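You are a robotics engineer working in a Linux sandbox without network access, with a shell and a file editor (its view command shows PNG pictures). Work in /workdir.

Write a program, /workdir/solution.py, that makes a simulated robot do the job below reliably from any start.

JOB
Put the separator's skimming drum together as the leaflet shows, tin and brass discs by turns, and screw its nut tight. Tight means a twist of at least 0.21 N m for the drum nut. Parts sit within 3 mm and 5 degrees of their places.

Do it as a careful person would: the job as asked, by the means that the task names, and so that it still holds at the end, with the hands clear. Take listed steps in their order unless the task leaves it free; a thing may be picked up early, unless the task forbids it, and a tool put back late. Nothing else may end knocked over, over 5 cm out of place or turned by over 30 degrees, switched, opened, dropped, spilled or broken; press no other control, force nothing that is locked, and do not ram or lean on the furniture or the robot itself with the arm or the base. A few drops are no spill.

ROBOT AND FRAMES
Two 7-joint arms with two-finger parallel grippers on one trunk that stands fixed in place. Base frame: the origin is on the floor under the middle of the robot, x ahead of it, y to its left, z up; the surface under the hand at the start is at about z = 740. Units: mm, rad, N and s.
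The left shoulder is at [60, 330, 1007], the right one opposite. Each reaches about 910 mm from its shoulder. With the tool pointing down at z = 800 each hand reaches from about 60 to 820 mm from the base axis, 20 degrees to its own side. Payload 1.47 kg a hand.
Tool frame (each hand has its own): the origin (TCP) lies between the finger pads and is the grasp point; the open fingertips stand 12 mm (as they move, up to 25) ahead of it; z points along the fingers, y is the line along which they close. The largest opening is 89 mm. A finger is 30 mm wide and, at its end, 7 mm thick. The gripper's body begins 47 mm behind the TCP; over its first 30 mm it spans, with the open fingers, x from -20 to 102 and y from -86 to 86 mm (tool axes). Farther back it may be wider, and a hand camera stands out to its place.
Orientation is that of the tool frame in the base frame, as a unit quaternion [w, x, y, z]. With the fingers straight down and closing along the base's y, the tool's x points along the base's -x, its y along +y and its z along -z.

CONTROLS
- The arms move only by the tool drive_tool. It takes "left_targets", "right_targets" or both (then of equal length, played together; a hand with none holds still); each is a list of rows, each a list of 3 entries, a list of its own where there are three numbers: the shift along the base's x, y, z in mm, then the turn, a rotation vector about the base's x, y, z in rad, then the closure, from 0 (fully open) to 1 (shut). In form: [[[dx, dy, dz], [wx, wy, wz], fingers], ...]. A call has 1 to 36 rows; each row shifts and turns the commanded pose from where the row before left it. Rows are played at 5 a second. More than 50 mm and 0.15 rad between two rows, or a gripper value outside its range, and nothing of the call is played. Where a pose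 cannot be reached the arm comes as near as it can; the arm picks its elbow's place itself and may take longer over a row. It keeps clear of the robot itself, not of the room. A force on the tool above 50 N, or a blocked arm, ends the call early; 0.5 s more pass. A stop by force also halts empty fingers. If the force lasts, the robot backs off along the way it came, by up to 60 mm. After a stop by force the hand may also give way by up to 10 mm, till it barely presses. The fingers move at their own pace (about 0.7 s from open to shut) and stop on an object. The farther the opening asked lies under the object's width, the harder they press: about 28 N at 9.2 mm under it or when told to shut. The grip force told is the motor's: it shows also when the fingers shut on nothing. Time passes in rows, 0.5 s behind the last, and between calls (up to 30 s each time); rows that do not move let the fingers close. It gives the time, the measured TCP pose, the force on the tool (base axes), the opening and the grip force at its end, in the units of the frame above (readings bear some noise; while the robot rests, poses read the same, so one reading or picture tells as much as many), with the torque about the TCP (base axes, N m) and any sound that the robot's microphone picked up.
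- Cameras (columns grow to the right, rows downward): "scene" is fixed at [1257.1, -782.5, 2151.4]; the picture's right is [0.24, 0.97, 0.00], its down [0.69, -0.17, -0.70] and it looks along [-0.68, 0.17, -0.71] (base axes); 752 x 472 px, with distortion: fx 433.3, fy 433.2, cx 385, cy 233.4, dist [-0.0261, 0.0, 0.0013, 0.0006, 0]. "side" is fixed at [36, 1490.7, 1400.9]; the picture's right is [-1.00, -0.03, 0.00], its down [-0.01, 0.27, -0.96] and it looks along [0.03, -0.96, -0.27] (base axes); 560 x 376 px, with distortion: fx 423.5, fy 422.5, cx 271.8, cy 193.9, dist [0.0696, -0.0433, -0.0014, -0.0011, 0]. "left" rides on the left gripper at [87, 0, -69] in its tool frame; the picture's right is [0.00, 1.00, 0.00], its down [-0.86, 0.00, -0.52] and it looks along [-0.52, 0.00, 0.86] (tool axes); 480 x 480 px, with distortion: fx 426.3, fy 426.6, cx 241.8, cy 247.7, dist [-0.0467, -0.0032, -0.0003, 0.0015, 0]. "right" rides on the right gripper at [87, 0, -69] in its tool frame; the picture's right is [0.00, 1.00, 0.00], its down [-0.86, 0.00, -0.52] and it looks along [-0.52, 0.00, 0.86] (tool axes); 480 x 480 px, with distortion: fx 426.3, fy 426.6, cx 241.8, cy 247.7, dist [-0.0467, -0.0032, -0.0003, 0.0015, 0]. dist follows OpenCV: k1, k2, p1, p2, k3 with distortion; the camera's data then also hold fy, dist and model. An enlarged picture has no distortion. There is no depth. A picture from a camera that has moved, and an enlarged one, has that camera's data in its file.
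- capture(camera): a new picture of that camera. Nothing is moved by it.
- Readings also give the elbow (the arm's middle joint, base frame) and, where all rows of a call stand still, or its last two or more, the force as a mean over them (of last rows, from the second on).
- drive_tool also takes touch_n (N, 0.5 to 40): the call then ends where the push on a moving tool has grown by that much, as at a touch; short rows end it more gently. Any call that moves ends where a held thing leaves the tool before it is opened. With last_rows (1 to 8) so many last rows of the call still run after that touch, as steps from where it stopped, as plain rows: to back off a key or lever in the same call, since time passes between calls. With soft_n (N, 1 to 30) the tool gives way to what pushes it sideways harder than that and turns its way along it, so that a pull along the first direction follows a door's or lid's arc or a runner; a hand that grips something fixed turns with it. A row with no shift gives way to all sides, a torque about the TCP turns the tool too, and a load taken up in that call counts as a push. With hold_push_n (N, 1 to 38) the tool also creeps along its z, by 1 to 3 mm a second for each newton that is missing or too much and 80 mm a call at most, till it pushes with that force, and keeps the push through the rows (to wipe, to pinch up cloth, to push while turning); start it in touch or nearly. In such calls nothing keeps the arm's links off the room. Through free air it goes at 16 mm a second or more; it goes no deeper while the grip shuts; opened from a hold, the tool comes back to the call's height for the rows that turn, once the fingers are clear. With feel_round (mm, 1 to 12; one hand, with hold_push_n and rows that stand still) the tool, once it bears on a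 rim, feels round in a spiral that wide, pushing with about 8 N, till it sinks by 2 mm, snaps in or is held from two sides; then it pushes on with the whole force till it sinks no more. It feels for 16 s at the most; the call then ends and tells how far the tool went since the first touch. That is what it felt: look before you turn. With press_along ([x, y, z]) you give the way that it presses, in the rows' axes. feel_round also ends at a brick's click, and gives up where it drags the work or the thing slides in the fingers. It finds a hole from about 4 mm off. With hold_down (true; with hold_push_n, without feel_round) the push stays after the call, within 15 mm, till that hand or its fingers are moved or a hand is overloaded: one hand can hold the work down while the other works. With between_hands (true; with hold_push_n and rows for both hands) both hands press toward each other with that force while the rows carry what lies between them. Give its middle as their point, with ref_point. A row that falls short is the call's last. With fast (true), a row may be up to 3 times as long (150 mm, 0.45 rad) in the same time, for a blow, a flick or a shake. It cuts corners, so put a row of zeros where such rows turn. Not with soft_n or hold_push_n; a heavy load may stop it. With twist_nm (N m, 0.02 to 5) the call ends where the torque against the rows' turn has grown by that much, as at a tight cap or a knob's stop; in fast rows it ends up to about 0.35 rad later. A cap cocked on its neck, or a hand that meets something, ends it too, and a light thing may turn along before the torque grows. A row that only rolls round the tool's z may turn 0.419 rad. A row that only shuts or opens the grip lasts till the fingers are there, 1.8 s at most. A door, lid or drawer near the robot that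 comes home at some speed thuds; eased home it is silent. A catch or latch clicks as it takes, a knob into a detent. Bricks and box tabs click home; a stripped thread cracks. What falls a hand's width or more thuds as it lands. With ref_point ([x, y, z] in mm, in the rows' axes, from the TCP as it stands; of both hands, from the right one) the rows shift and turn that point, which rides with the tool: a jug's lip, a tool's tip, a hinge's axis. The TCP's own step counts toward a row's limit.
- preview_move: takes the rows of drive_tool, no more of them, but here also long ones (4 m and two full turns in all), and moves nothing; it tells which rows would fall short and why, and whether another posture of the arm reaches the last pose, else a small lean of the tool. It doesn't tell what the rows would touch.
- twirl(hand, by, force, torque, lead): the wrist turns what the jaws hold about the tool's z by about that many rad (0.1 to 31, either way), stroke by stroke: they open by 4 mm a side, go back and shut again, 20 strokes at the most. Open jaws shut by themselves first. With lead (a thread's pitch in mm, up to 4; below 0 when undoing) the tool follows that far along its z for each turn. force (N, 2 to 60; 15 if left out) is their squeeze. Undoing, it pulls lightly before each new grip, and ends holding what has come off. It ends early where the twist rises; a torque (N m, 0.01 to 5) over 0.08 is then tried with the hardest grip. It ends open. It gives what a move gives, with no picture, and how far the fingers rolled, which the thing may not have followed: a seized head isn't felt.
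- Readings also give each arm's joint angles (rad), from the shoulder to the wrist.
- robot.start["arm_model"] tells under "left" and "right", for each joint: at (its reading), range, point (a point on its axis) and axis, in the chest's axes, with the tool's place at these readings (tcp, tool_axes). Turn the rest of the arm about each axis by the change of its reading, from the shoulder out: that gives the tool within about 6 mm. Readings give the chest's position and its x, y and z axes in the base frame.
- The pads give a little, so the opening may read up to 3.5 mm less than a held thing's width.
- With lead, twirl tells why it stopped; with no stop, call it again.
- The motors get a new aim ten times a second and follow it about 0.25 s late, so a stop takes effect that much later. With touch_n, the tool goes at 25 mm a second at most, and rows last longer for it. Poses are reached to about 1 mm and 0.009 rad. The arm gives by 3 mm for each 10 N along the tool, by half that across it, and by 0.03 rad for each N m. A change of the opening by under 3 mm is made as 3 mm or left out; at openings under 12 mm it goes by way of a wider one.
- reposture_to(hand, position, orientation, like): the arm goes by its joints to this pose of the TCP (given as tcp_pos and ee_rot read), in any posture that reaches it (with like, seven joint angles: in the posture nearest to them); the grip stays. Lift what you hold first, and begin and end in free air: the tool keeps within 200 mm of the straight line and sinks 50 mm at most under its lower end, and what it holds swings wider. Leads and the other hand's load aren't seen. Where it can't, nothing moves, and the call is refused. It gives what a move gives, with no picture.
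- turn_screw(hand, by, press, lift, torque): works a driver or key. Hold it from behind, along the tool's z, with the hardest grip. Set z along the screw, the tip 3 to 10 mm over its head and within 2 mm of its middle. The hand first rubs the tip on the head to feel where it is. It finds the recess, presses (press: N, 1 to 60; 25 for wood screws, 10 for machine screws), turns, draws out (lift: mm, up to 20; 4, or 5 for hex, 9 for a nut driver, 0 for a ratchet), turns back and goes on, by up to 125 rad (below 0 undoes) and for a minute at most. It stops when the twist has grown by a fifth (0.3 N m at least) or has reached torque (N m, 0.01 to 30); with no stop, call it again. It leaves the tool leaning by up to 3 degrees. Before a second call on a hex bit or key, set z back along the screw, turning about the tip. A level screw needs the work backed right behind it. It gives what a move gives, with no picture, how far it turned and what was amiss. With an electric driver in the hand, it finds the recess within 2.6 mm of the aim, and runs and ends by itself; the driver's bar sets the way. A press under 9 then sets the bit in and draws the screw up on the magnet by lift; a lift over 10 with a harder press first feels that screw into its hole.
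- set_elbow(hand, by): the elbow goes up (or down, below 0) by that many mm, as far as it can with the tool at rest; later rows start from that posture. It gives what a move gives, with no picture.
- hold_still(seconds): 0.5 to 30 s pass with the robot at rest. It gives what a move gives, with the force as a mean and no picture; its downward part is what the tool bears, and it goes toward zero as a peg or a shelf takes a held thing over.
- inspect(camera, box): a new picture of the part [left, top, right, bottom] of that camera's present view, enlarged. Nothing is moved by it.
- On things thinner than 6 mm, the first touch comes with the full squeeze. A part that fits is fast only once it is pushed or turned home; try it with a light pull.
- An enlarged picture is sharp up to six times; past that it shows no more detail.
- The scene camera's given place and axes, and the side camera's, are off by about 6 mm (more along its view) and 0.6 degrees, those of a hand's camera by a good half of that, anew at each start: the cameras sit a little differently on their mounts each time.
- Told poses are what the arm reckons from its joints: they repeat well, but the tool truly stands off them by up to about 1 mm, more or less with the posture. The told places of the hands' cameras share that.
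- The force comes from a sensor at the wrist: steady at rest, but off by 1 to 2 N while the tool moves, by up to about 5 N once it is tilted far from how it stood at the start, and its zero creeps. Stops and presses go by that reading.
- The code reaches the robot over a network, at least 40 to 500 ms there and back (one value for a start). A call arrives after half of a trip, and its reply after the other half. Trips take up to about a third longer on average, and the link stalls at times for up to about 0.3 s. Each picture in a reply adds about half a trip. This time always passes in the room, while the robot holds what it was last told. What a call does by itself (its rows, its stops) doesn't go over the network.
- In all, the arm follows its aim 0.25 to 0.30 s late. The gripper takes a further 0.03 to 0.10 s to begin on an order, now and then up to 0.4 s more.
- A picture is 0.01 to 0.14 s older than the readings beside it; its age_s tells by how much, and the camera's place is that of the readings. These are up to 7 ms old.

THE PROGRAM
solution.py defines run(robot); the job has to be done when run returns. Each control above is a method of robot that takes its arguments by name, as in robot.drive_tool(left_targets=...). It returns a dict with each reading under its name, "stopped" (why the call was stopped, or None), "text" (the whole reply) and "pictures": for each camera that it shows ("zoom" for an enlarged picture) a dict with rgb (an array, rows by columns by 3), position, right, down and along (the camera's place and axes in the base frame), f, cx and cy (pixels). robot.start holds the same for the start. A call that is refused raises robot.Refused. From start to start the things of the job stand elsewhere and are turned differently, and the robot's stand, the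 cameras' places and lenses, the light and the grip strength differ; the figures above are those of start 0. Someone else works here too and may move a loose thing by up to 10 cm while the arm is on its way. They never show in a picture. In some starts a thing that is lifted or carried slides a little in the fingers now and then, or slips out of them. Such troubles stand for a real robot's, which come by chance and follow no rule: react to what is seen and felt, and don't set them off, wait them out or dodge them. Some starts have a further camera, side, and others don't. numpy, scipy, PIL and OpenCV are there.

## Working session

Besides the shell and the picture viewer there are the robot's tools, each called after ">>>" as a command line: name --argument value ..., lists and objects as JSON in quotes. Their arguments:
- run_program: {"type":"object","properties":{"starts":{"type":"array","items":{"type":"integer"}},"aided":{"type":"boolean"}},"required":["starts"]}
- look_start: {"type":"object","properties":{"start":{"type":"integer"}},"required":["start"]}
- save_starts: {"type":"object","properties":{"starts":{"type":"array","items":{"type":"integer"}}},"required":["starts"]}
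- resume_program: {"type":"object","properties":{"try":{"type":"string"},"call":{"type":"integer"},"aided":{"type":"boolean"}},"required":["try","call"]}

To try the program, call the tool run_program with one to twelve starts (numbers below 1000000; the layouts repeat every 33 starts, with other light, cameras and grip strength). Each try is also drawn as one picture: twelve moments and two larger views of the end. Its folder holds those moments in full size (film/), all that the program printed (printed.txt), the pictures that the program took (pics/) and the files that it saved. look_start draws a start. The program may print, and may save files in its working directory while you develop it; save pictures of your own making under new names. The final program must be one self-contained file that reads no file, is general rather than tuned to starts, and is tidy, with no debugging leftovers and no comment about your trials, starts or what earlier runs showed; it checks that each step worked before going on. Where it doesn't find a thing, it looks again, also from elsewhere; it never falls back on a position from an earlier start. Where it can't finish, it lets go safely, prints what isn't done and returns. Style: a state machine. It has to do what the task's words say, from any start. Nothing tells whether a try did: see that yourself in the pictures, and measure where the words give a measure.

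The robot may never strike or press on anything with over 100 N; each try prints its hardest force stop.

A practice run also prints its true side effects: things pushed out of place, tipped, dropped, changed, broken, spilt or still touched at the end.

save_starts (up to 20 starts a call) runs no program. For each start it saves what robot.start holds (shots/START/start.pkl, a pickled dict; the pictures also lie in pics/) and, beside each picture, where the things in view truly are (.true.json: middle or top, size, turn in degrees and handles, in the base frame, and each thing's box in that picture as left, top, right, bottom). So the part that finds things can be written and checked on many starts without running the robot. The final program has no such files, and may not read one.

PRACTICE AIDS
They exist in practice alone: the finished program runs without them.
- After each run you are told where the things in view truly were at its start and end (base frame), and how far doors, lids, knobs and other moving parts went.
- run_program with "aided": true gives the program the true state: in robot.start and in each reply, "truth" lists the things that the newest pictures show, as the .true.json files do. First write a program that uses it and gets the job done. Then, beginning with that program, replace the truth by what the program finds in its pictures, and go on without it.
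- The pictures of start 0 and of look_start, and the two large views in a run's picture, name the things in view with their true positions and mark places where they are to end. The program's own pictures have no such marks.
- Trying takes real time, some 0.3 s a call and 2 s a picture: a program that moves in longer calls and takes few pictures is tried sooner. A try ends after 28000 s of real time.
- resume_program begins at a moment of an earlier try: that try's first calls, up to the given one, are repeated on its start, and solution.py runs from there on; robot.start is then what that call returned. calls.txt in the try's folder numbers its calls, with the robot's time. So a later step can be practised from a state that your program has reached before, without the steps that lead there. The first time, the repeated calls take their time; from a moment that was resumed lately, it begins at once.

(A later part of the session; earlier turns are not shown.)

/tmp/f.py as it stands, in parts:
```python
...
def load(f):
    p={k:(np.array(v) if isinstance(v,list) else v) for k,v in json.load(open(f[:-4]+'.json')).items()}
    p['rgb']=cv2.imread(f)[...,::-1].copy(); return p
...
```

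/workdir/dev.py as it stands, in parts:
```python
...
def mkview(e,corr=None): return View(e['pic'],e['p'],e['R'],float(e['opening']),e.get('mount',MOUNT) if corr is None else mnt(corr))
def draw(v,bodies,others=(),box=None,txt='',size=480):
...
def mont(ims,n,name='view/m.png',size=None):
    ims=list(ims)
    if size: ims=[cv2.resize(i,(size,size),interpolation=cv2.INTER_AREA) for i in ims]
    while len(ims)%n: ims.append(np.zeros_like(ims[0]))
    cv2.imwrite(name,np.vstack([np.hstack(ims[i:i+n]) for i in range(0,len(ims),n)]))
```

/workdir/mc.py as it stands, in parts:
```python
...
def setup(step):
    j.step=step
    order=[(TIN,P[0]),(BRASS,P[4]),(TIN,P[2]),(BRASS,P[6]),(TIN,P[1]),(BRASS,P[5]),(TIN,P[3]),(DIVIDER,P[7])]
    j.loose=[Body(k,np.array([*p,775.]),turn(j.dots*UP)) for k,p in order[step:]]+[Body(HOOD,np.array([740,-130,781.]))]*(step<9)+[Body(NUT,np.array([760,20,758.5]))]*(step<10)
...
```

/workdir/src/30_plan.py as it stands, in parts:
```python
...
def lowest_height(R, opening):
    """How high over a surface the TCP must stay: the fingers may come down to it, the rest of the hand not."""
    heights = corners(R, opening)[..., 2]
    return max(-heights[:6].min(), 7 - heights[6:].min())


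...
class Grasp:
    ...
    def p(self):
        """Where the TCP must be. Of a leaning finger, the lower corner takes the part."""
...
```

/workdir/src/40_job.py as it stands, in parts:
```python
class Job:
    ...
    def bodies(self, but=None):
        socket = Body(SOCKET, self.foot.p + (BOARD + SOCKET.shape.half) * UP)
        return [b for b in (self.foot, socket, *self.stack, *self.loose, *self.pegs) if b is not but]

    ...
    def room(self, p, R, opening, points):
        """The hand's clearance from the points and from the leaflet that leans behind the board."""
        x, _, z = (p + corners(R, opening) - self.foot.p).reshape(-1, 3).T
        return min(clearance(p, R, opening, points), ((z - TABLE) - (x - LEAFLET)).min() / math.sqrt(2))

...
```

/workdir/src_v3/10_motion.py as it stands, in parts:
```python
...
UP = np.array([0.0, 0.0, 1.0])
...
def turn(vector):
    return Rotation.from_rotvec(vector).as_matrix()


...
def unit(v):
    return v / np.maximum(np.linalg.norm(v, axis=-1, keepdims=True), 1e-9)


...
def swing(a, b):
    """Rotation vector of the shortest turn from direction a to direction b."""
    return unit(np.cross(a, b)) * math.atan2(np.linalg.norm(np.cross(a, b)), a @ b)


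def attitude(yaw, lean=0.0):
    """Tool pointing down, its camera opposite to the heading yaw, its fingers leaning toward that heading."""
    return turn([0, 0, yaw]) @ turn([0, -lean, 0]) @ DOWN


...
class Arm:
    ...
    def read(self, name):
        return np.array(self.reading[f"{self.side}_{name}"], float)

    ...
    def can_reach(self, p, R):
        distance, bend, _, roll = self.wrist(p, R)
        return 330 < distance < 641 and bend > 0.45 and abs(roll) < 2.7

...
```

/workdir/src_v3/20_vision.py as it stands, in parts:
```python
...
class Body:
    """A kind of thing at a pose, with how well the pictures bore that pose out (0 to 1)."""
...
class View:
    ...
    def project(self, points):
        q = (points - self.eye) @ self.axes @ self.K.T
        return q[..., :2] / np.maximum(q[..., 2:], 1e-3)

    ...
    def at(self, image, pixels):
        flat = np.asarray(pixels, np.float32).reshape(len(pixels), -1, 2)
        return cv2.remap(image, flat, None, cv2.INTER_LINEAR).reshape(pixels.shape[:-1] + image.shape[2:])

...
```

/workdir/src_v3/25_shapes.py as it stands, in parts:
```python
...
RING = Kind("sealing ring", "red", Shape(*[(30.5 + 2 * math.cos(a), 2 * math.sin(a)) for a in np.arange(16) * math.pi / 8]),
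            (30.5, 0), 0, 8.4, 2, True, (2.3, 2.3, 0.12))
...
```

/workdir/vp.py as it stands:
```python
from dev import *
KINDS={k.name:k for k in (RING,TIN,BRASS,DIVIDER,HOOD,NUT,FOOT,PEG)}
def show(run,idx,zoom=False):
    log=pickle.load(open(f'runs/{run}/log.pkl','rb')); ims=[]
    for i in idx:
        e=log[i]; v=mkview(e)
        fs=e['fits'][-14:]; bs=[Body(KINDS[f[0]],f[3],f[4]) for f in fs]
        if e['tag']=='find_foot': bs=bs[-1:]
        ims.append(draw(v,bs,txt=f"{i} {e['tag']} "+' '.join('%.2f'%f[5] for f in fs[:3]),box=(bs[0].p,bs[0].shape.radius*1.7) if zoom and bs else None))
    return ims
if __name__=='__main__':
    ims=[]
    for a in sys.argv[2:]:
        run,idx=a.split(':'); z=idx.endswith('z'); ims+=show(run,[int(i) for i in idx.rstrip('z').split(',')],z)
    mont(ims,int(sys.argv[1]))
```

```bash
cd /workdir && python3 drops.py 051 -v | cut -c1-260
```

```text
051_start212 step 0 call 48 +18 [636.4, 26.9, 890.2] los S PICK car
051_start212 step 0 call 67 +14 [579.1, -60.0, 885.7] los che nud che OK
051_start212 step 3 call 134 +52 [592.5, -17.2, 883.1] los che S PICK los S PICK PUT OK
051_start212 step 5 call 218 +27 [639.6, 166.2, 884.9] los S PICK PUT OK
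051_start212 step 6 call 259 +38 [594.9, -65.5, 883.6] los che S PICK PUT OK
051_start212 step 9 call 350 +38 [604.2, -40.4, 898.1] los che S PICK tur car ali
051_start212 step 9 call 389 +19 [600.1, -40.7, 884.2] los che cho app gri dra OK
051_start212 step 10 call 461 +35 [772.1, -61.9, 887.4] los S PICK los S PICK car
051_start212 step 10 call 497 +13 [602.2, -41.7, 892.1] los che scr PICK car ali
051_start212 step 10 call 511 +14 [601.6, -41.1, 881.6] los che scr PICK car ali
051_start212 step 10 call 526 +22 [601.2, -40.6, 881.2] los che PICK car ali
051_start212 step 10 call 549 +168 [586.8, -39.9, 874.8] los che (PICK PUT)x4 PICK car ali ins lif car ali ins lif car ali set S PICK
051_start212 step 10 call 719 +17 [727.4, -102.1, 870.9] los S PICK
051_start212 step 10 call 738 +19 [726.4, -101.4, 889.3] los S PICK car
051_start212 step 10 call 758 +30 [590.2, -40.8, 895.1] los che S PICK car ali
051_start212 step 10 call 789 +20 [589.3, -40.6, 883.7] los che PICK car
051_start212 step 10 call 810 +55 [573.8, -41.2, 892.0] los che S PICK car ali ins set S PICK
051_start212 step 10 call 867 +21 [703.9, -100.9, 889.3] los S PICK car ali
051_start212 step 10 call 889 +453 [587.3, -40.0, 883.5] los che S PICK los che S PICK PUT PICK PUT S PICK car ali ins lif car ali ins lif car ali set (S PICK PUT)x3 PICK PUT (PICK PUT S)x5 cho S cho giv fin
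051_start213 step 0 call 64 +14 [594.0, 38.2, 879.1] los che nud che OK
051_start213 step 1 call 90 +188 [616.5, 56.1, 883.2] los S cho app gri (PICK los S)x5 PICK PUT OK
051_start213 step 3 call 312 +30 [599.6, 8.8, 883.2] los che PICK PUT OK
051_start213 step 5 call 374 +27 [606.2, 39.7, 882.1] los S PICK PUT OK
051_start213 step 7 call 434 +38 [572.8, 138.0, 883.6] los S PICK PUT OK
051_start213 step 9 call 507 +19 [604.3, 8.3, 886.7] los che cho app gri dra OK
051_start213 step 9 call 554 +1 [599.5, 8.7, 886.8] los che OK
051_start213 step 10 call 572 +11 [604.8, 9.8, 892.9] los che scr PICK car
051_start213 step 10 call 584 +19 [601.0, 9.4, 892.0] los che PICK car
051_start213 step 10 call 604 +29 [587.5, 8.0, 887.5] los che S PICK car
051_start213 step 10 call 634 +28 [603.9, 9.4, 892.5] los che S PICK car
051_start213 step 10 call 663 +19 [602.6, 10.6, 892.5] los che PICK car
051_start213 step 10 call 683 +20 [587.9, 8.8, 889.1] los che PICK car
051_start213 step 10 call 704 +258 [587.3, 7.7, 887.8] los che (PICK PUT)x9 S PICK
051_start213 step 10 call 964 +19 [718.6, -13.8, 867.6] los S PICK car
051_start213 step 10 call 984 +59 [602.9, 9.7, 893.7] los che (S cho)x5 app PICK car
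051_start213 step 10 call 1044 +65 [608.2, 7.7, 895.1] los che S PICK los S PICK los S PICK car
051_start213 step 10 call 1110 +28 [629.3, 1.7, 891.6] los che S PICK car
051_start213 step 10 call 1139 +88 [601.2, 9.4, 891.0] los che (S cho)x12 cho giv fin
051_start214 step 0 call 44 +20 [666.0, 98.1, 888.4] los S PICK car ali
051_start214 step 0 call 65 +14 [617.0, -14.7, 880.3] los che nud che OK
051_start214 step 5 call 174 +10 [600.8, 9.9, 871.6] los che lin che OK
051_start214 step 6 call 197 +2 [600.6, 9.7, 883.2] los che OK
051_start214 step 7 call 214 +10 [600.1, 9.2, 871.5] los che lin che OK
051_start214 step 8 call 237 +2 [601.1, 10.5, 883.7] los che OK
051_start214 step 9 call 251 +25 [600.6, 10.5, 898.5] los che S cho app gri dra OK
051_start214 step 9 call 309 +27 [723.6, -79.0, 872.9] los S PICK PUT OK
051_start214 step 10 call 349 +31 [681.8, 11.1, 891.5] los S cho app S PICK car
051_start214 step 10 call 381 +49 [599.8, 11.1, 891.3] los che S PICK los S PICK car ali
051_start214 step 10 call 431 +17 [600.5, 9.7, 878.1] ins rel che scr PICK car
051_start214 step 10 call 449 +83 [600.1, 11.1, 892.9] los che (S cho)x12 cho giv fin
051_start215 step 0 call 66 +35 [607.8, 86.9, 894.5] los che S PICK car
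051_start215 step 0 call 102 +134 [574.6, 72.4, 886.4] los che (S cho)x12 cho giv fin
051_start216 step 0 call 50 +18 [600.3, 38.5, 878.1] los che nud che OK
051_start216 step 1 call 80 +36 [616.6, 56.1, 883.4] los S PICK PUT OK
051_start216 step 2 call 131 +2 [600.4, 9.8, 872.9] los che OK
051_start216 step 3 call 145 +27 [554.5, 125.7, 886.1] los S PICK PUT OK
051_start216 step 5 call 209 +25 [639.8, 215.7, 885.4] los S PICK PUT OK
051_start216 step 6 call 254 +2 [599.6, 10.3, 872.4] los che OK
051_start216 step 7 call 268 +25 [553.7, 215.9, 886.0] los S PICK PUT OK
051_start216 step 9 call 327 +19 [598.9, 10.5, 887.2] los che cho app gri dra OK
051_start216 step 9 call 382 +1 [598.3, 10.8, 885.0] los che OK
051_start216 step 10 call 400 +87 [598.8, 10.5, 894.6] los che scr PICK PUT PICK car ali ins lif car ali ins lif car ali ins set S PICK
051_start216 step 10 call 489 +19 [743.1, 39.0, 868.1] los S PICK car
051_start216 step 10 call 509 +26 [630.1, 14.1, 892.6] los che S PICK
051_start216 step 10 call 537 +21 [670.8, 35.2, 886.5] los S PICK car ali
051_start216 step 10 call 559 +20 [600.4, 10.1, 880.8] los che PICK car
051_start216 step 10 call 580 +49 [585.3, 13.5, 885.9] los che S PICK car set S PICK car
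051_start216 step 10 call 630 +27 [601.2, 10.0, 892.4] los che S PICK car
051_start216 step 10 call 658 +27 [602.0, 11.1, 892.6] los che S PICK car
051_start216 step 10 call 686 +28 [601.4, 8.8, 891.1] los che S PICK car
051_start216 step 10 call 715 +19 [605.5, 10.8, 892.0] los che PICK car
051_start216 step 10 call 735 +21 [584.0, 13.2, 887.2] los che PICK car
051_start216 step 10 call 757 +491 [587.1, 9.7, 889.4] los che S PICK PUT S PICK PUT PICK car ali ins lif car ali ins lif car ali ins set (S PICK PUT)x5 PICK car ali ins lif car ali ins lif car ali ins set S PICK car ali ins lif car ali ins lif car ali ins set
051_start217 step 0 call 48 +85 [599.3, 38.5, 889.7] los che cho app gri cho app S cho app gri cho app S (nud che)x3 OK
051_start217 step 1 call 144 +58 [640.6, 125.2, 885.0] los S PICK PUT OK
051_start217 step 2 call 217 +2 [601.6, 11.5, 870.1] los che OK
051_start217 step 3 call 232 +34 [582.5, 55.8, 884.6] los S PICK tur PUT OK
051_start217 step 4 call 278 +37 [599.2, 11.6, 883.3] los che S PICK PUT OK
051_start217 step 5 call 328 +35 [599.7, 12.0, 883.5] los che S PICK PUT OK
051_start217 step 7 call 398 +2 [600.4, 10.8, 872.2] los che OK
051_start217 step 8 call 413 +28 [622.6, -106.2, 883.9] los S PICK PUT OK
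051_start217 step 9 call 483 +25 [632.6, -28.5, 896.2] los che S PICK
051_start217 step 9 call 510 +26 [660.2, -63.6, 874.9] los S PICK PUT OK
051_start217 step 10 call 552 +12 [602.7, 9.9, 884.1] los che scr PICK car
051_start217 step 10 call 565 +131 [599.9, 9.8, 892.9] los che PICK car ali ins lif car ali ins lif PUT (S cho)x12 giv fin
{'drops': 85, 'bad': 0}
```

```bash
cd /workdir && for n in 212 213 216 217; do echo == $n; grep -n "drum foot.*(tilt [1-9]" runs/051_start$n/trace.txt | head -1 | cut -c1-170; grep -n AGAIN runs/051_start$n/trace.txt | head -3; done
```

```text
== 212
725: 525  954.2   pic 147 drum foot [594.8 -40.4 802.1] d [-6.1  0.6  1.9] tilt 0.0 q 0.25 grey err [ 8.8 -0.4 -5.9] (tilt 20 yaw -90.0)
683: 500  923.9 AGAIN
710: 515  942.7 AGAIN
== 213
816: 587 1297.4   pic 166 drum foot [595.4  11.  803.3] d [-5.8  1.4  2.1] tilt 0.0 q 0.30 red err [10.4  1.  -4.7] (tilt 20 yaw -90.0)
799: 575 1278.1 AGAIN
== 216
597: 413  657.9   pic 113 drum foot [593.1  11.3 801.7] d [-6.5  1.1  2.1] tilt 0.0 q 0.45 grey err [ 8.1  1.3 -6.3] (tilt 20 yaw -90.0)
581: 403  648.4 AGAIN
== 217
750: 568 1085.7   pic 166 drum foot [594.7  11.2 803.8] d [-6.   1.6  2.4] tilt 0.0 q 0.26 grey err [ 9.7  1.2 -4.2] (tilt 20 yaw -90.0)
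733: 556 1070.0 AGAIN
```

```bash
cd /workdir && sed -n 575,600p runs/051_start216/trace.txt | cut -c1-170; echo; echo == 214; awk '$1>=449 && $1<=470' runs/051_start214/trace.txt | grep -v "pic\*1" | cut -c1-170 | head -24; echo == 215; awk '$1>=102 && $1<=135' runs/051_start215/trace.txt | grep -v "pic\*1" | cut -c1-170 | head -24
```

```text
 400  645.5     drive_tool left [598.8, 10.5, 894.6] F [0.1, -0.1, -0.5] w 19.7 gf 0.0 induced drop  
 400  645.5 LOST 10 try 2
 401  646.8 CHECK 10 try 0
 403  648.4   pic 110 drum foot [599.6  10.3 799.7] d [ 0.4 -0.1  0.4] tilt 0.0 q 0.68 grey err [-0.4  0.3 -0.3] (tilt 0 yaw -90.0)
 403  648.4   pic 110 drum nut [599.1  10.3 848.8] d [-0.4  0.1 -0.9] tilt 0.1 q 0.79 yellow err [-0.9  0.3 -1.2] (tilt 0 yaw 46.0)
 403  648.4 SCREW 10 try 0
 403  648.4 AGAIN
 403  648.4 CHOOSE 10 try 0
 403  648.4   grasp left [599.6  10.3 868.4] z [   0.    0. -100.] x [100.  -0.   0.] 0
 403  648.4 APPROACH 10 try 1
 405  649.9   pic 111 drum nut [599.   10.6 848.5] d [-0.5  0.4 -0.2] tilt 0.4 q 0.84 yellow err [-1.   0.6 -1.5] (tilt 0 yaw 46.0)
 407  651.3   pic 112 drum nut [598.9  10.6 848.6] d [-0.2  0.   0.1] tilt 0.1 q 0.84 yellow err [-1.1  0.6 -1.4] (tilt 0 yaw 46.0)
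 407  651.3 GRIP 10 try 1
 408  652.3     drive_tool left [598.9, 10.4, 890.8] F [-0.1, -0.4, -0.6] w 45.6 gf 0.1   
 409  654.1     drive_tool left [598.6, 10.8, 868.8] F [-0.2, -0.1, -0.4] w 45.6 gf 0.1   
 410  655.7    yaws [(786, -90), (789, -90), (793, -90), (797, -90), (801, -91), (805, -89), (809, -89), (817, -89)]
 410  655.7     drive_tool left [598.9, 10.2, 869.0] F [-1.9, 0.9, 2.3] w 29.2 gf 23.7   
 410  655.7 LIFT 10 try 1
 411  656.7     drive_tool left [598.4, 10.8, 898.6] F [-0.1, 0.2, -1.5] w 29.2 gf 24.1   
 411  656.7 CARRY 10 try 1
 412  657.9     drive_tool left [599.5, 9.0, 892.3] F [-0.3, 0.2, -0.7] w 29.2 gf 24.9   
 413  657.9   pic 113 drum nut [599.3   9.  871.5] d [-0.1 -0.4 -0.4] tilt 0.1 q 0.84 yellow err [-1.7  0.  -1.5] (tilt 0 yaw 46.0)
 413  657.9   pic 113 drum foot [593.1  11.3 801.7] d [-6.5  1.1  2.1] tilt 0.0 q 0.45 grey err [ 8.1  1.3 -6.3] (tilt 20 yaw -90.0)
 413  657.9   pic 113 drum foot [591.6  10.6 804.9] d [-7.9  0.4  5.3] tilt 0.0 q 0.51 grey err [ 6.6  0.6 -3.1] (tilt 20 yaw -90.0)
 413  657.9 ALIGN 10 try 1
 415  659.4   pic 114 drum nut [600.   11.3 859.1] d [0.1 0.  0.1] tilt 0.3 q 0.86 yellow err [-1.   0.3 -1.9] (tilt 1 yaw 46.0)

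== 214
 449  761.2     drive_tool left [600.1, 11.1, 892.9] F [-0.5, 0.0, 1.4] w 20.2 gf 0.1 induced drop  
 449  761.2 LOST 10 try 3
 450  762.6 CHECK 10 try 0
 452  763.9   pic 119 drum foot [594.5  11.7 803. ] d [-5.9  1.3  2.8] tilt 0.0 q 0.36 grey 
 452  763.9   pic 119 drum foot [592.4  10.4 805.1] d [-8.   0.   4.9] tilt 0.0 q 0.48 grey 
 452  763.9   pic 119 drum nut [599.5  10.7 852.5] d [-0.9  0.3  2.3] tilt 1.1 q 0.12 grey 
 454  767.3   pic 120 drum foot [596.5  11.  802.5] d [-3.9  0.5  2.2] tilt 0.0 q 0.31 grey 
 454  767.3   pic 120 drum foot [588.9  15.6 804.6] d [-11.5   5.1   4.4] tilt 0.0 q 0.38 grey 
 454  767.3   pic 119 drum nut [597.   10.9 849.4] d [-3.4  0.5 -0.8] tilt 0.6 q 0.11 grey 
 456  772.5   pic 121 drum foot [595.6   9.  801.5] d [-4.9 -1.4  1.2] tilt 0.0 q 0.31 grey 
 456  772.5   pic 121 drum foot [589.    4.9 805.2] d [-11.4  -5.5   5. ] tilt 0.0 q 0.34 grey 
 456  772.5   pic 119 drum nut [597.4  10.7 849.9] d [-3.1  0.3 -0.4] tilt 0.9 q 0.11 grey 
 460  778.0   pic*2 122 drum nut [611.   14.8 844.3] d [ 10.5   4.3 -10.9] tilt 80.2 q 0.32 grey 
 460  778.0   pic*2 122 drum nut [601.9   6.  843.1] d [ 1.5 -4.4  5.4] tilt 77.0 q 0.31 grey 
 460  778.0 CHOOSE 10 try 0
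 460  778.0 SEARCH 10 try 1
 466  795.0   pic*2 125 drum nut [798.4  86.2 748.9] d [  9.    4.5 -14. ] tilt 1.1 q 0.62 yellow 
 466  795.0 CHOOSE 10 try 1
 466  795.0 CHOOSE 10 try 2
 466  795.0 SEARCH 10 try 3
== 215
 102  174.4     drive_tool left [574.6, 72.4, 886.4] F [0.1, 0.0, -0.2] w 0.0 gf 22.3 induced drop  
 102  174.4 LOST 0 try 2
 103  175.8 CHECK 0 try 0
 105  178.3   pic 28 drum foot [599.3  58.8 799.8] d [-0.4  0.1 -0.1] tilt 0.0 q 0.81 grey err [-0.7 -1.2 -0.2] (tilt 0 yaw -90.0)
 105  178.3   pic 28 sealing ring [599.3  58.8 774.1] d [0. 0. 0.] tilt 0.0 q 0.00 grey err [ -23.7 -115.2    3.1] (tilt 148 yaw 155.0)
 107  181.4   pic 29 drum foot [599.6  59.2 799.6] d [ 0.3  0.4 -0.2] tilt 0.0 q 0.89 grey err [-0.4 -0.8 -0.4] (tilt 0 yaw -90.0)
 107  181.4   pic 28 sealing ring [599.6  59.2 773.9] d [0. 0. 0.] tilt 0.0 q 0.00 grey err [ -23.4 -114.8    2.9] (tilt 148 yaw 155.0)
 109  186.4   pic 30 drum foot [599.7  58.2 799.7] d [ 0.  -1.   0.1] tilt 0.0 q 0.86 grey err [-0.3 -1.8 -0.3] (tilt 0 yaw -90.0)
 109  186.4   pic 28 sealing ring [599.7  58.2 774. ] d [0. 0. 0.] tilt 0.0 q 0.00 grey err [ -23.3 -115.8    3. ] (tilt 148 yaw 155.0)
 116  194.2   pic*2 31 sealing ring [599.4  50.5 782.9] d [-0.3 -7.7  3.9] tilt 0.5 q 0.02 grey err [ -23.6 -123.5   11.9] (tilt 148 yaw 155.0)
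 116  194.2   pic*2 31 sealing ring [599.7  58.2 837.2] d [0. 0. 0.] tilt 0.0 q 0.00 grey err [ -23.3 -115.8   66.2] (tilt 148 yaw 155.0)
 116  194.2 CHOOSE 0 try 0
 116  194.2 SEARCH 0 try 1
 126  213.9   pic*2 34 sealing ring [623.4 172.8 771.1] d [ 0.7 -0.7  3.1] tilt 34.4 q 0.69 red err [ 0.4 -1.2  0.1] (tilt 148 yaw 155.0)
 126  213.9 CHOOSE 0 try 1
 126  213.9 CHOOSE 0 try 2
 126  213.9 SEARCH 0 try 3
```

```bash
cd /workdir && python3 - <<'P'
from vp import *
ims=[]
for run in ('051_start214','051_start213','051_start215'):
    log=pickle.load(open(f'runs/{run}/log.pkl','rb')); n=len(log)
    for i in (n-3,n-1):
        e=log[i]; v=mkview(e); f=max(e['fits'],key=lambda f:f[5]); b=Body(KINDS[f[0]],f[3],f[4])
        print(run,i,b.p,b.axis,f[5],v.eye)
        ims.append(draw(v,[b],txt=f'{run} {i}',box=(b.p,110) if i==n-1 else None))
mont([ims[i] for i in (0,2,4,1,3,5)],3)
P
```

```text
051_start214 157 [797.36  86.19 764.13] [0.01 0.04 1.  ] 0.9375 [ 798.19   87.   1151.65]
051_start214 159 [798.19  86.16 747.94] [-0.01 -0.01  1.  ] 0.6763583672462696 [796.69 141.3  997.65]
051_start213 397 [801.45 -12.31 768.87] [0.06 1.   0.01] 0.7307692307692308 [ 788.65   -6.44 1152.9 ]
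051_start213 399 [802.26 -12.73 756.07] [-0.04 -1.    0.  ] 0.7232744107744108 [801.06  42.84 998.04]
051_start215 66 [623.56 172.34 768.44] [-0.54 -0.02  0.84] 0.9838709677419355 [ 624.17  172.53 1152.31]
051_start215 68 [623.15 172.77 770.88] [-0.53 -0.03  0.85] 0.60522520716386 [623.68 227.23 996.78]
```

View /workdir/view/m.png

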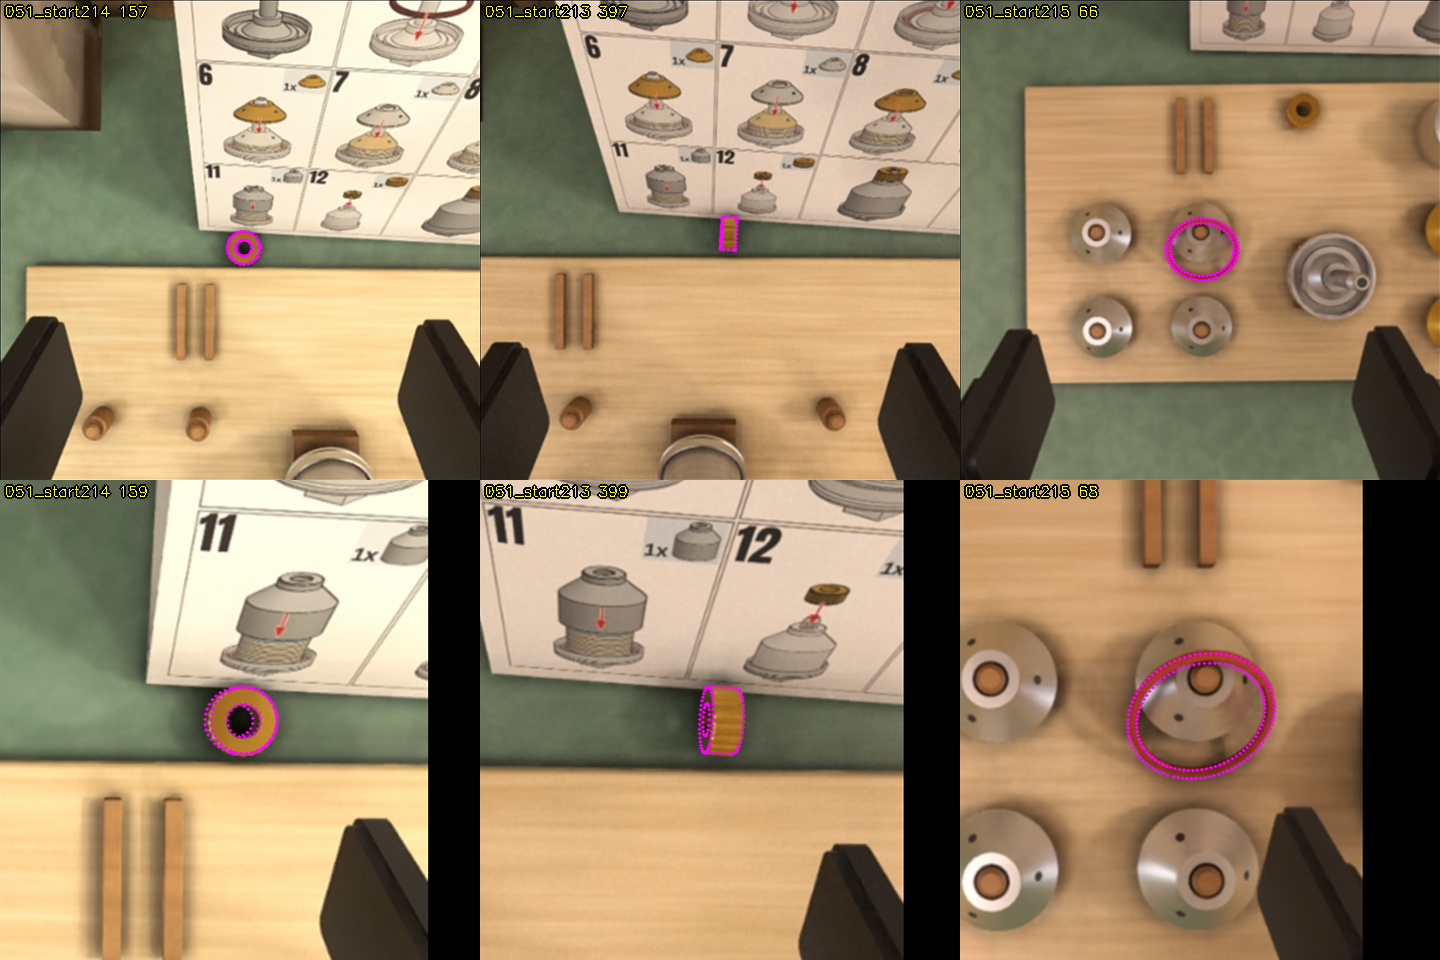

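```bash
cd /workdir && ls shots | wc -l; ls shots/0 shots/0/pics 2>/dev/null | head -20; python3 - <<'P'
import json,glob,collections
c=collections.Counter()
for f in glob.glob('/workdir/shots/*/pics/*.true.json'):
    j=json.load(open(f)); 
    for t in (j if isinstance(j,list) else j.get('things',[])): c[t['name']]+=1
print(c)
P
python3 - <<'P'
from vp import *
# bottom edge of the leaflet and its slope, from the logged survey pictures
import glob
for run in sorted(glob.glob('runs/05[01]_start*')):
    log=pickle.load(open(run+'/log.pkl','rb'))
    out=[]
    for e in [e for e in log if e['tag'] in('survey','find_foot')]:
        if e['p'][2]<1000: continue
        v=mkview(e); foot=[t for t in e['truth'] if t['name']=='drum foot']
        for y in (-100,0,100):
            yy=(foot[0]['centre'][1] if foot else 10)+y
            pts=np.array([[x,yy,740.] for x in np.arange(790,880,0.5)]); px=v.project(pts)
            ok=(px>3).all(1)&(px<476).all(1)
            if ok.sum()<60: continue
            c=v.at(v.rgb,px[ok]).sum(1); k=np.argmax(c[4:]-c[:-4]); 
            if (c[4:]-c[:-4]).max()>120: out.append((y,pts[ok][k+2,0]))
    print(run,out)
P
```

```text
40
shots/0:
pics
start.pkl

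shots/0/pics:
000_left.json
000_left.png
000_left.true.json
000_right.json
000_right.png
000_right.true.json
000_scene.json
000_scene.png
000_scene.true.json
000_side.json
000_side.png
000_side.true.json
Counter({'tin disc': 640, 'brass disc': 480, 'sealing ring': 160, 'dividing disc': 160, 'drum hood': 160, 'drum nut': 160, 'drum foot': 156, 'drying board': 124, 'key dish': 16, 'shoe brush drawer': 16, 'shoe brush': 12})
runs/050_start208 [(-100, np.float64(819.5)), (0, np.float64(822.5)), (-100, np.float64(817.5)), (0, np.float64(820.5)), (0, np.float64(819.0))]
runs/050_start209 [(-100, np.float64(807.5)), (0, np.float64(813.5)), (100, np.float64(819.0)), (-100, np.float64(809.0)), (0, np.float64(814.5)), (0, np.float64(813.5)), (100, np.float64(819.0))]
runs/050_start210 [(-100, np.float64(821.5)), (0, np.float64(822.5)), (100, np.float64(823.0)), (-100, np.float64(820.5)), (0, np.float64(820.5)), (0, np.float64(823.0)), (100, np.float64(823.0))]
runs/050_start211 [(-100, np.float64(806.0)), (0, np.float64(802.0)), (100, np.float64(798.0)), (-100, np.float64(809.5)), (0, np.float64(805.0)), (0, np.float64(804.0))]
runs/051_start212 [(-100, np.float64(821.5)), (0, np.float64(820.0)), (-100, np.float64(819.5)), (0, np.float64(817.5)), (0, np.float64(818.0))]
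runs/051_start213 [(-100, np.float64(810.5)), (0, np.float64(816.5)), (-100, np.float64(813.0)), (0, np.float64(818.5)), (0, np.float64(819.5))]
runs/051_start214 [(-100, np.float64(807.0)), (0, np.float64(812.0)), (100, np.float64(817.0)), (-100, np.float64(807.0)), (0, np.float64(811.5)), (0, np.float64(809.5)), (100, np.float64(814.5))]
runs/051_start215 [(-100, np.float64(803.0)), (0, np.float64(805.5)), (100, np.float64(807.5)), (-100, np.float64(812.0)), (0, np.float64(816.5)), (0, np.float64(815.0)), (100, np.float64(817.5))]
runs/051_start216 [(-100, np.float64(821.0)), (0, np.float64(817.0)), (100, np.float64(813.0)), (-100, np.float64(817.0)), (0, np.float64(812.5)), (0, np.float64(814.5)), (100, np.float64(810.5))]
runs/051_start217 [(-100, np.float64(811.0)), (0, np.float64(814.5)), (100, np.float64(818.0)), (-100, np.float64(814.5)), (0, np.float64(817.5)), (0, np.float64(819.5)), (100, np.float64(822.5))]
```

```bash
cd /workdir && cat > ringcase.py <<'E'
exec(open('mc.py').read().split("if __name__")[0])
setup(0)
def best(part,plays,wall_rs=(28.3,)):
    points=np.concatenate([b.surface for b in j.bodies(but=part)]); res=[]
    for fi,frame in enumerate((part.R,np.eye(3))):
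      for lean in np.arange(-4,5)*0.12:
        for yaw in np.radians(np.arange(0,360,15)):
            R=frame@attitude(yaw,lean)
            if math.acos(-R[2,2])>1: continue
            for wall in (-1,1):
              for play in plays:
                g=Grasp(j.arms[0],part,R,wall,0,play,j.board); p=g.p
                if p[2]<j.board+lowest_height(R,g.opening) or not any(all(a.can_reach(p+z*UP,R) for z in (0,100)) for a in j.arms): continue
                res.append((round(min(j.room(p+b*g.away,R,g.opening,points) for b in (0,25)),1),fi,round(lean,2),round(math.degrees(yaw)),wall,play,p.round()))
    res.sort(key=lambda r:-r[0]); 
    for r in res[:6]: print(r)
ring=Body(RING,np.array([623.2,122.8,771.]),turn(swing(UP,unit(np.array([-0.53,-0.03,0.85])))))
j.loose.append(ring)
best(ring,(12,)); print(); best(ring,(7,))
E
python3 ringcase.py
```

```text
Traceback (most recent call last):
  File "/workdir/ringcase.py", line 19, in <module>
    best(ring,(12,)); print(); best(ring,(7,))
    ~~~~^^^^^^^^^^^^
  File "/workdir/ringcase.py", line 9, in best
    if math.acos(-R[2,2])>1: continue
       ~~~~~~~~~^^^^^^^^^
ValueError: math domain error
```

```bash
cd /workdir && sed -i 's/math.acos(-R\[2,2\])>1/-R[2,2]<0.54/' ringcase.py && python3 ringcase.py
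```

```text
(-1.2, 1, np.float64(-0.24), 270, 1, 12, array([647., 125., 810.]))
(-1.2, 1, np.float64(-0.12), 90, -1, 12, array([647., 120., 809.]))
(-1.2, 1, np.float64(-0.12), 270, 1, 12, array([647., 124., 809.]))
(-1.2, 1, np.float64(0.0), 90, -1, 12, array([647., 122., 809.]))
(-1.2, 1, np.float64(0.0), 270, 1, 12, array([647., 122., 809.]))
(-1.2, 1, np.float64(0.12), 90, -1, 12, array([647., 124., 809.]))

(-0.9, 0, np.float64(-0.36), 150, 1, 7, array([598.,  98., 783.]))
(-1.0, 0, np.float64(-0.24), 150, 1, 7, array([600.,  97., 784.]))
(-1.0, 0, np.float64(0.24), 330, -1, 7, array([600.,  97., 784.]))
(-1.0, 1, np.float64(-0.48), 270, -1, 7, array([599., 119., 782.]))
(-1.1, 0, np.float64(-0.12), 150, 1, 7, array([603.,  95., 785.]))
(-1.1, 0, np.float64(0.12), 330, -1, 7, array([603.,  95., 785.]))
```

```bash
cd /workdir && awk '$1>=90 && $1<=175' runs/051_start213/trace.txt | grep -v "pic\*1\|dots" | cut -c1-170 | head -70; echo == 217;  awk '$1>=48 && $1<=100' runs/051_start217/trace.txt | grep -v "pic\*1\|dots\|drum foot" | cut -c1-170 | head -50
```

```text
  90  195.4     drive_tool left [616.5, 56.1, 883.2] F [-0.3, 0.0, -0.2] w 44.8 gf 0.1 induced drop ['thud'] 
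  90  195.4 LOST 1 try 1
  92  198.6 CHOOSE 1 try 0
  92  198.6 SEARCH 1 try 1
  98  214.2   pic*2 26 tin disc [603.2  24.7 835.5] d [  0.8   6.1 -27.2] tilt 133.1 q 0.35 grey err [-23.8 -59.3  74.5] (tilt 0 yaw -90.0)
 102  224.8   pic*2 28 tin disc [600.9   9.1 783. ] d [-2.1 -2.   2.6] tilt 3.0 q 0.62 grey err [-26.1 -74.9  22. ] (tilt 0 yaw -90.0)
 110  251.2   pic*2 31 tin disc [626.9  84.1 762.2] d [-0.6  5.1 -6. ] tilt 1.4 q 0.76 grey err [-0.1  0.1  1.2] (tilt 0 yaw -90.0)
 110  251.2 CHOOSE 1 try 1
 110  251.2   grasp left [627.3  83.9 776.2] z [  -2.   -1. -100.] x [ -1. 100.  -1.] 0
 110  251.2 APPROACH 1 try 2
 113  260.8   pic 33 tin disc [627.   83.4 760.1] d [ 0.1 -0.6 -2.1] tilt 0.5 q 0.80 grey err [ 0.  -0.6 -0.9] (tilt 0 yaw -90.0)
 115  263.4   pic 34 tin disc [627.   84.6 761.5] d [-0.   1.1  1.3] tilt 0.1 q 0.84 grey err [-0.   0.6  0.5] (tilt 0 yaw -90.0)
 115  263.4 GRIP 1 try 2
 116  265.4     drive_tool left [628.7, 84.5, 806.2] F [0.0, 0.0, -0.1] w 69.6 gf 0.1   
 117  267.4     drive_tool left [627.1, 84.5, 781.0] F [-0.2, 0.2, -0.1] w 69.6 gf 0.1   
 118  270.2     drive_tool left [627.9, 84.5, 772.1] F [0.0, -0.3, -0.4] w 69.6 gf 0.1   
 119  274.0     drive_tool left [629.2, 82.3, 780.8] F [-1.1, 1.1, 8.4] w 46.4 gf 0.8 row 4 (left hand): the held thing left the tool  
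 120  276.0     drive_tool left [629.2, 82.8, 780.1] F [-0.1, -0.3, -0.1] w 70.4 gf 0.0   
 121  277.4     drive_tool left [630.3, 82.4, 819.9] F [-0.3, -0.3, -0.7] w 70.4 gf 0.1   
 121  277.4 CHOOSE 1 try 2
 121  277.4   grasp left [627.   84.6 775.4] z [   0.   -0. -100.] x [50. 86.  0.] 0
 121  277.4 APPROACH 1 try 3
 124  281.7   pic 35 tin disc [628.5  83.2 760.6] d [ 1.5 -1.4 -0.8] tilt 0.1 q 0.80 grey err [ 0.5  0.2 -0.4] (tilt 0 yaw -92.0)
 126  284.2   pic 36 tin disc [628.5  83.6 761.5] d [0.1 0.5 0.8] tilt 0.1 q 0.86 grey err [0.5 0.6 0.5] (tilt 0 yaw -92.0)
 126  284.2 GRIP 1 try 3
 127  286.3     drive_tool left [628.7, 84.1, 804.3] F [0.0, -0.1, -0.1] w 70.4 gf 0.1   
 128  288.2     drive_tool left [628.7, 83.6, 780.0] F [0.0, 0.0, 0.2] w 70.4 gf 0.0   
 129  291.1     drive_tool left [628.4, 82.9, 771.5] F [-0.1, -0.4, 0.1] w 70.4 gf 0.2   
 130  293.1     drive_tool left [629.8, 82.8, 775.5] F [0.8, -0.1, 3.4] w 53.2 gf 22.3   
 130  293.1 LIFT 1 try 3
 131  294.5     drive_tool left [628.1, 83.7, 800.3] F [-0.2, -0.2, -0.9] w 43.6 gf 0.0 row 2 (left hand): the held thing left the tool  
 131  294.5 LOST 1 try 3
 133  298.3 CHOOSE 1 try 0
 133  298.3 SEARCH 1 try 1
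 139  313.8   pic*2 38 tin disc [603.9  35.  831.1] d [ -1.8  10.4 -29.8] tilt 66.6 q 0.35 grey err [-29.1 -46.   70.1] (tilt 0 yaw -86.0)
 143  324.9   pic*2 40 tin disc [600.   14.7 778. ] d [-0.8  4.7  9.1] tilt 166.4 q 0.39 grey err [-33.  -66.3  17. ] (tilt 0 yaw -86.0)
 151  353.4   pic*2 43 tin disc [632.8  81.1 761. ] d [-0.4  5.4 -9. ] tilt 1.2 q 0.81 grey err [-0.2  0.1  0. ] (tilt 0 yaw -86.0)
 151  353.4 CHOOSE 1 try 1
 151  353.4   grasp left [632.8  80.7 776.1] z [  -2.   -0. -100.] x [65. 76. -1.] 0
 151  353.4 APPROACH 1 try 2
 154  362.0   pic 45 tin disc [633.   80.8 760.6] d [ 0.2 -0.3 -0.5] tilt 0.3 q 0.84 grey err [ 0.  -0.2 -0.4] (tilt 0 yaw -86.0)
 156  364.6   pic 46 tin disc [633.6  81.3 762. ] d [0.6 0.5 1.4] tilt 0.2 q 0.83 grey err [0.6 0.3 1. ] (tilt 0 yaw -86.0)
 156  364.6 GRIP 1 try 2
 157  366.6     drive_tool left [634.2, 81.3, 805.1] F [-0.1, 0.1, 0.1] w 70.0 gf 0.1   
 158  368.6     drive_tool left [634.3, 80.2, 781.6] F [-0.3, 0.0, 0.0] w 70.0 gf 0.1   
 159  372.0     drive_tool left [632.9, 80.8, 771.4] F [-0.1, 0.1, 0.7] w 70.0 gf 0.1 row 10 (left hand): TOUCH  
 160  374.8     drive_tool left [635.2, 79.8, 778.5] F [-1.2, -0.1, 9.2] w 50.8 gf 17.1   
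 160  374.8 LIFT 1 try 2
 161  376.2     drive_tool left [631.9, 81.7, 800.5] F [0.0, 0.2, 0.0] w 44.8 gf 0.1 row 2 (left hand): the held thing left the tool  
 161  376.2 LOST 1 try 2
 163  379.9 CHOOSE 1 try 0
 163  379.9 SEARCH 1 try 1
 169  395.6   pic*2 48 tin disc [596.5  35.5 855.7] d [-7.8 10.6 -5.2] tilt 72.5 q 0.36 grey err [-33.5 -48.5  94.7] (tilt 0 yaw -85.0)
 173  405.1   pic*2 50 tin disc [597.8  10.2 789.8] d [ 0.8 -1.2 11.2] tilt 18.5 q 0.50 grey err [-32.2 -73.8  28.8] (tilt 0 yaw -85.0)
== 217
  48   92.0     drive_tool left [599.3, 38.5, 889.7] F [-0.1, 0.1, 0.1] w 0.0 gf 22.6 induced drop  
  48   92.0 LOST 0 try 2
  49   93.5 CHECK 0 try 0
  51   94.8   pic 15 sealing ring [600.5  10.3 775.6] d [ 0.   0.4 -0. ] tilt 0.1 q 0.03 grey err [ -3.5  -3.7 -45.4] (tilt 75 yaw -62.0)
  53   98.2   pic 15 sealing ring [599.9  10.1 775.2] d [-0.3  0.1 -0.1] tilt 0.4 q 0.02 grey err [ -4.1  -3.9 -45.8] (tilt 75 yaw -62.0)
  55  103.4   pic 15 sealing ring [599.4  10.9 775.8] d [-1.   0.3  0.3] tilt 0.3 q 0.02 grey err [ -4.6  -3.1 -45.2] (tilt 75 yaw -62.0)
  59  108.9   pic*2 18 sealing ring [603.3  12.9 809.8] d [ 2.9  2.3 29.3] tilt 74.2 q 0.52 grey err [ -0.7  -1.1 -11.2] (tilt 75 yaw -62.0)
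  59  108.9   pic*2 18 sealing ring [603.9  14.4 821.4] d [  3.6   3.7 -17.3] tilt 75.2 q 0.95 red err [-0.1  0.4  0.4] (tilt 75 yaw -62.0)
  59  108.9 CHOOSE 0 try 0
  59  108.9   grasp left [595.5  48.8 832.8] z [-55. -61. -57.] x [ 60.  18. -78.] -1
  59  108.9 APPROACH 0 try 1
  62  120.0   pic 20 sealing ring [604.2  13.8 819.7] d [ 0.2 -0.6 -1.7] tilt 74.1 q 0.60 red err [ 0.2 -0.2 -1.3] (tilt 75 yaw -62.0)
  64  121.6   pic 21 sealing ring [603.8  14.4 820.7] d [-0.3  0.6  1. ] tilt 74.6 q 0.59 red err [-0.2  0.4 -0.3] (tilt 75 yaw -62.0)
  64  121.6 GRIP 0 try 1
  65  122.8     drive_tool left [585.2, 60.8, 889.1] F [0.1, 0.0, 0.1] w 20.8 gf 0.0   
  66  125.7     drive_tool left [594.3, 49.7, 837.2] F [0.0, -0.3, -0.2] w 20.8 gf 0.2   
  67  128.4     drive_tool left [594.9, 48.3, 828.3] F [-0.1, 0.0, -0.1] w 20.8 gf 0.0   
  68  130.2     drive_tool left [594.9, 48.3, 828.3] F [-0.2, 0.0, -0.1] w 0.0 gf 22.8   
  69  131.7     drive_tool left [594.9, 48.3, 828.3] F [-0.1, 0.2, -0.1] w 19.8 gf 0.0   
  70  133.4     drive_tool left [589.3, 56.6, 866.1] F [-0.2, 0.0, -0.4] w 19.8 gf 0.1   
  70  133.4 CHOOSE 0 try 1
  70  133.4   grasp left [594.1  48.5 832. ] z [-53. -63. -57.] x [-61. -20.  77.] 1
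  70  133.4 APPROACH 0 try 2
  73  140.6   pic 22 sealing ring [601.6   8.5 822.5] d [-2.2 -6.   1.8] tilt 73.0 q 0.19 grey err [-0.4 -6.5  1.5] (tilt 75 yaw -33.0)
  73  140.6 CHOOSE 0 try 2
  73  140.6 SEARCH 0 try 3
  79  153.8   pic*2 24 sealing ring [602.6  15.4 821.8] d [0.4 0.3 6.1] tilt 74.4 q 0.91 red err [0.6 0.4 0.8] (tilt 75 yaw -33.0)
  79  153.8 CHOOSE 0 try 3
  79  153.8   grasp left [634.1  21.2 840.6] z [-23. -77. -59.] x [ 12.  58. -81.] 1
  79  153.8 APPROACH 0 try 4
  82  162.4   pic 26 sealing ring [601.7  15.2 820.3] d [-0.9 -0.3 -1.5] tilt 74.5 q 0.68 red err [-0.3  0.2 -0.7] (tilt 75 yaw -33.0)
  84  163.9   pic 27 sealing ring [602.3  15.6 820.4] d [0.6 0.4 0.1] tilt 75.2 q 0.69 red err [ 0.3  0.6 -0.6] (tilt 75 yaw -33.0)
  84  163.9 GRIP 0 try 4
  85  165.2     drive_tool left [636.1, 20.6, 890.7] F [0.1, 0.1, 0.0] w 20.5 gf 0.0   
  86  167.8     drive_tool left [633.1, 20.3, 843.9] F [1.2, 0.1, 0.7] w 19.8 gf 0.1   
  87  170.3     drive_tool left [633.6, 20.6, 834.8] F [1.2, 0.4, 0.7] w 19.8 gf 0.0   
  88  172.0     drive_tool left [633.0, 20.6, 835.6] F [0.1, 0.1, 0.2] w 0.0 gf 21.3   
  89  173.6     drive_tool left [633.3, 20.9, 835.8] F [1.4, 0.3, 0.6] w 19.5 gf 0.2   
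  90  174.5     drive_tool left [634.4, 19.9, 874.8] F [-0.1, 0.1, -0.4] w 19.8 gf 0.1   
  90  174.5 CHOOSE 0 try 4
  90  174.5   grasp left [634.2  20.6 838.8] z [-26. -77. -58.] x [-13. -57.  81.] -1
  90  174.5 APPROACH 0 try 5
  93  181.5   pic 28 sealing ring [590.7  10.2 821.9] d [-11.6  -5.4   1.5] tilt 75.9 q 0.20 grey err [ 2.7 15.2 38.9] (tilt 20 yaw -119.0)
  93  181.5 CHOOSE 0 try 5
  93  181.5 SEARCH 0 try 6
  99  193.2   pic*2 30 sealing ring [587.3  -5.1 784.2] d [0.1 0.4 3.1] tilt 19.7 q 0.96 red err [-0.7 -0.1  1.2] (tilt 20 yaw -119.0)
  99  193.2 NUDGE 0 try 6
 100  198.2     drive_tool left [555.6, -43.8, 897.2] F [0.2, 0.2, -0.2] w 0.0 gf 22.6   
```

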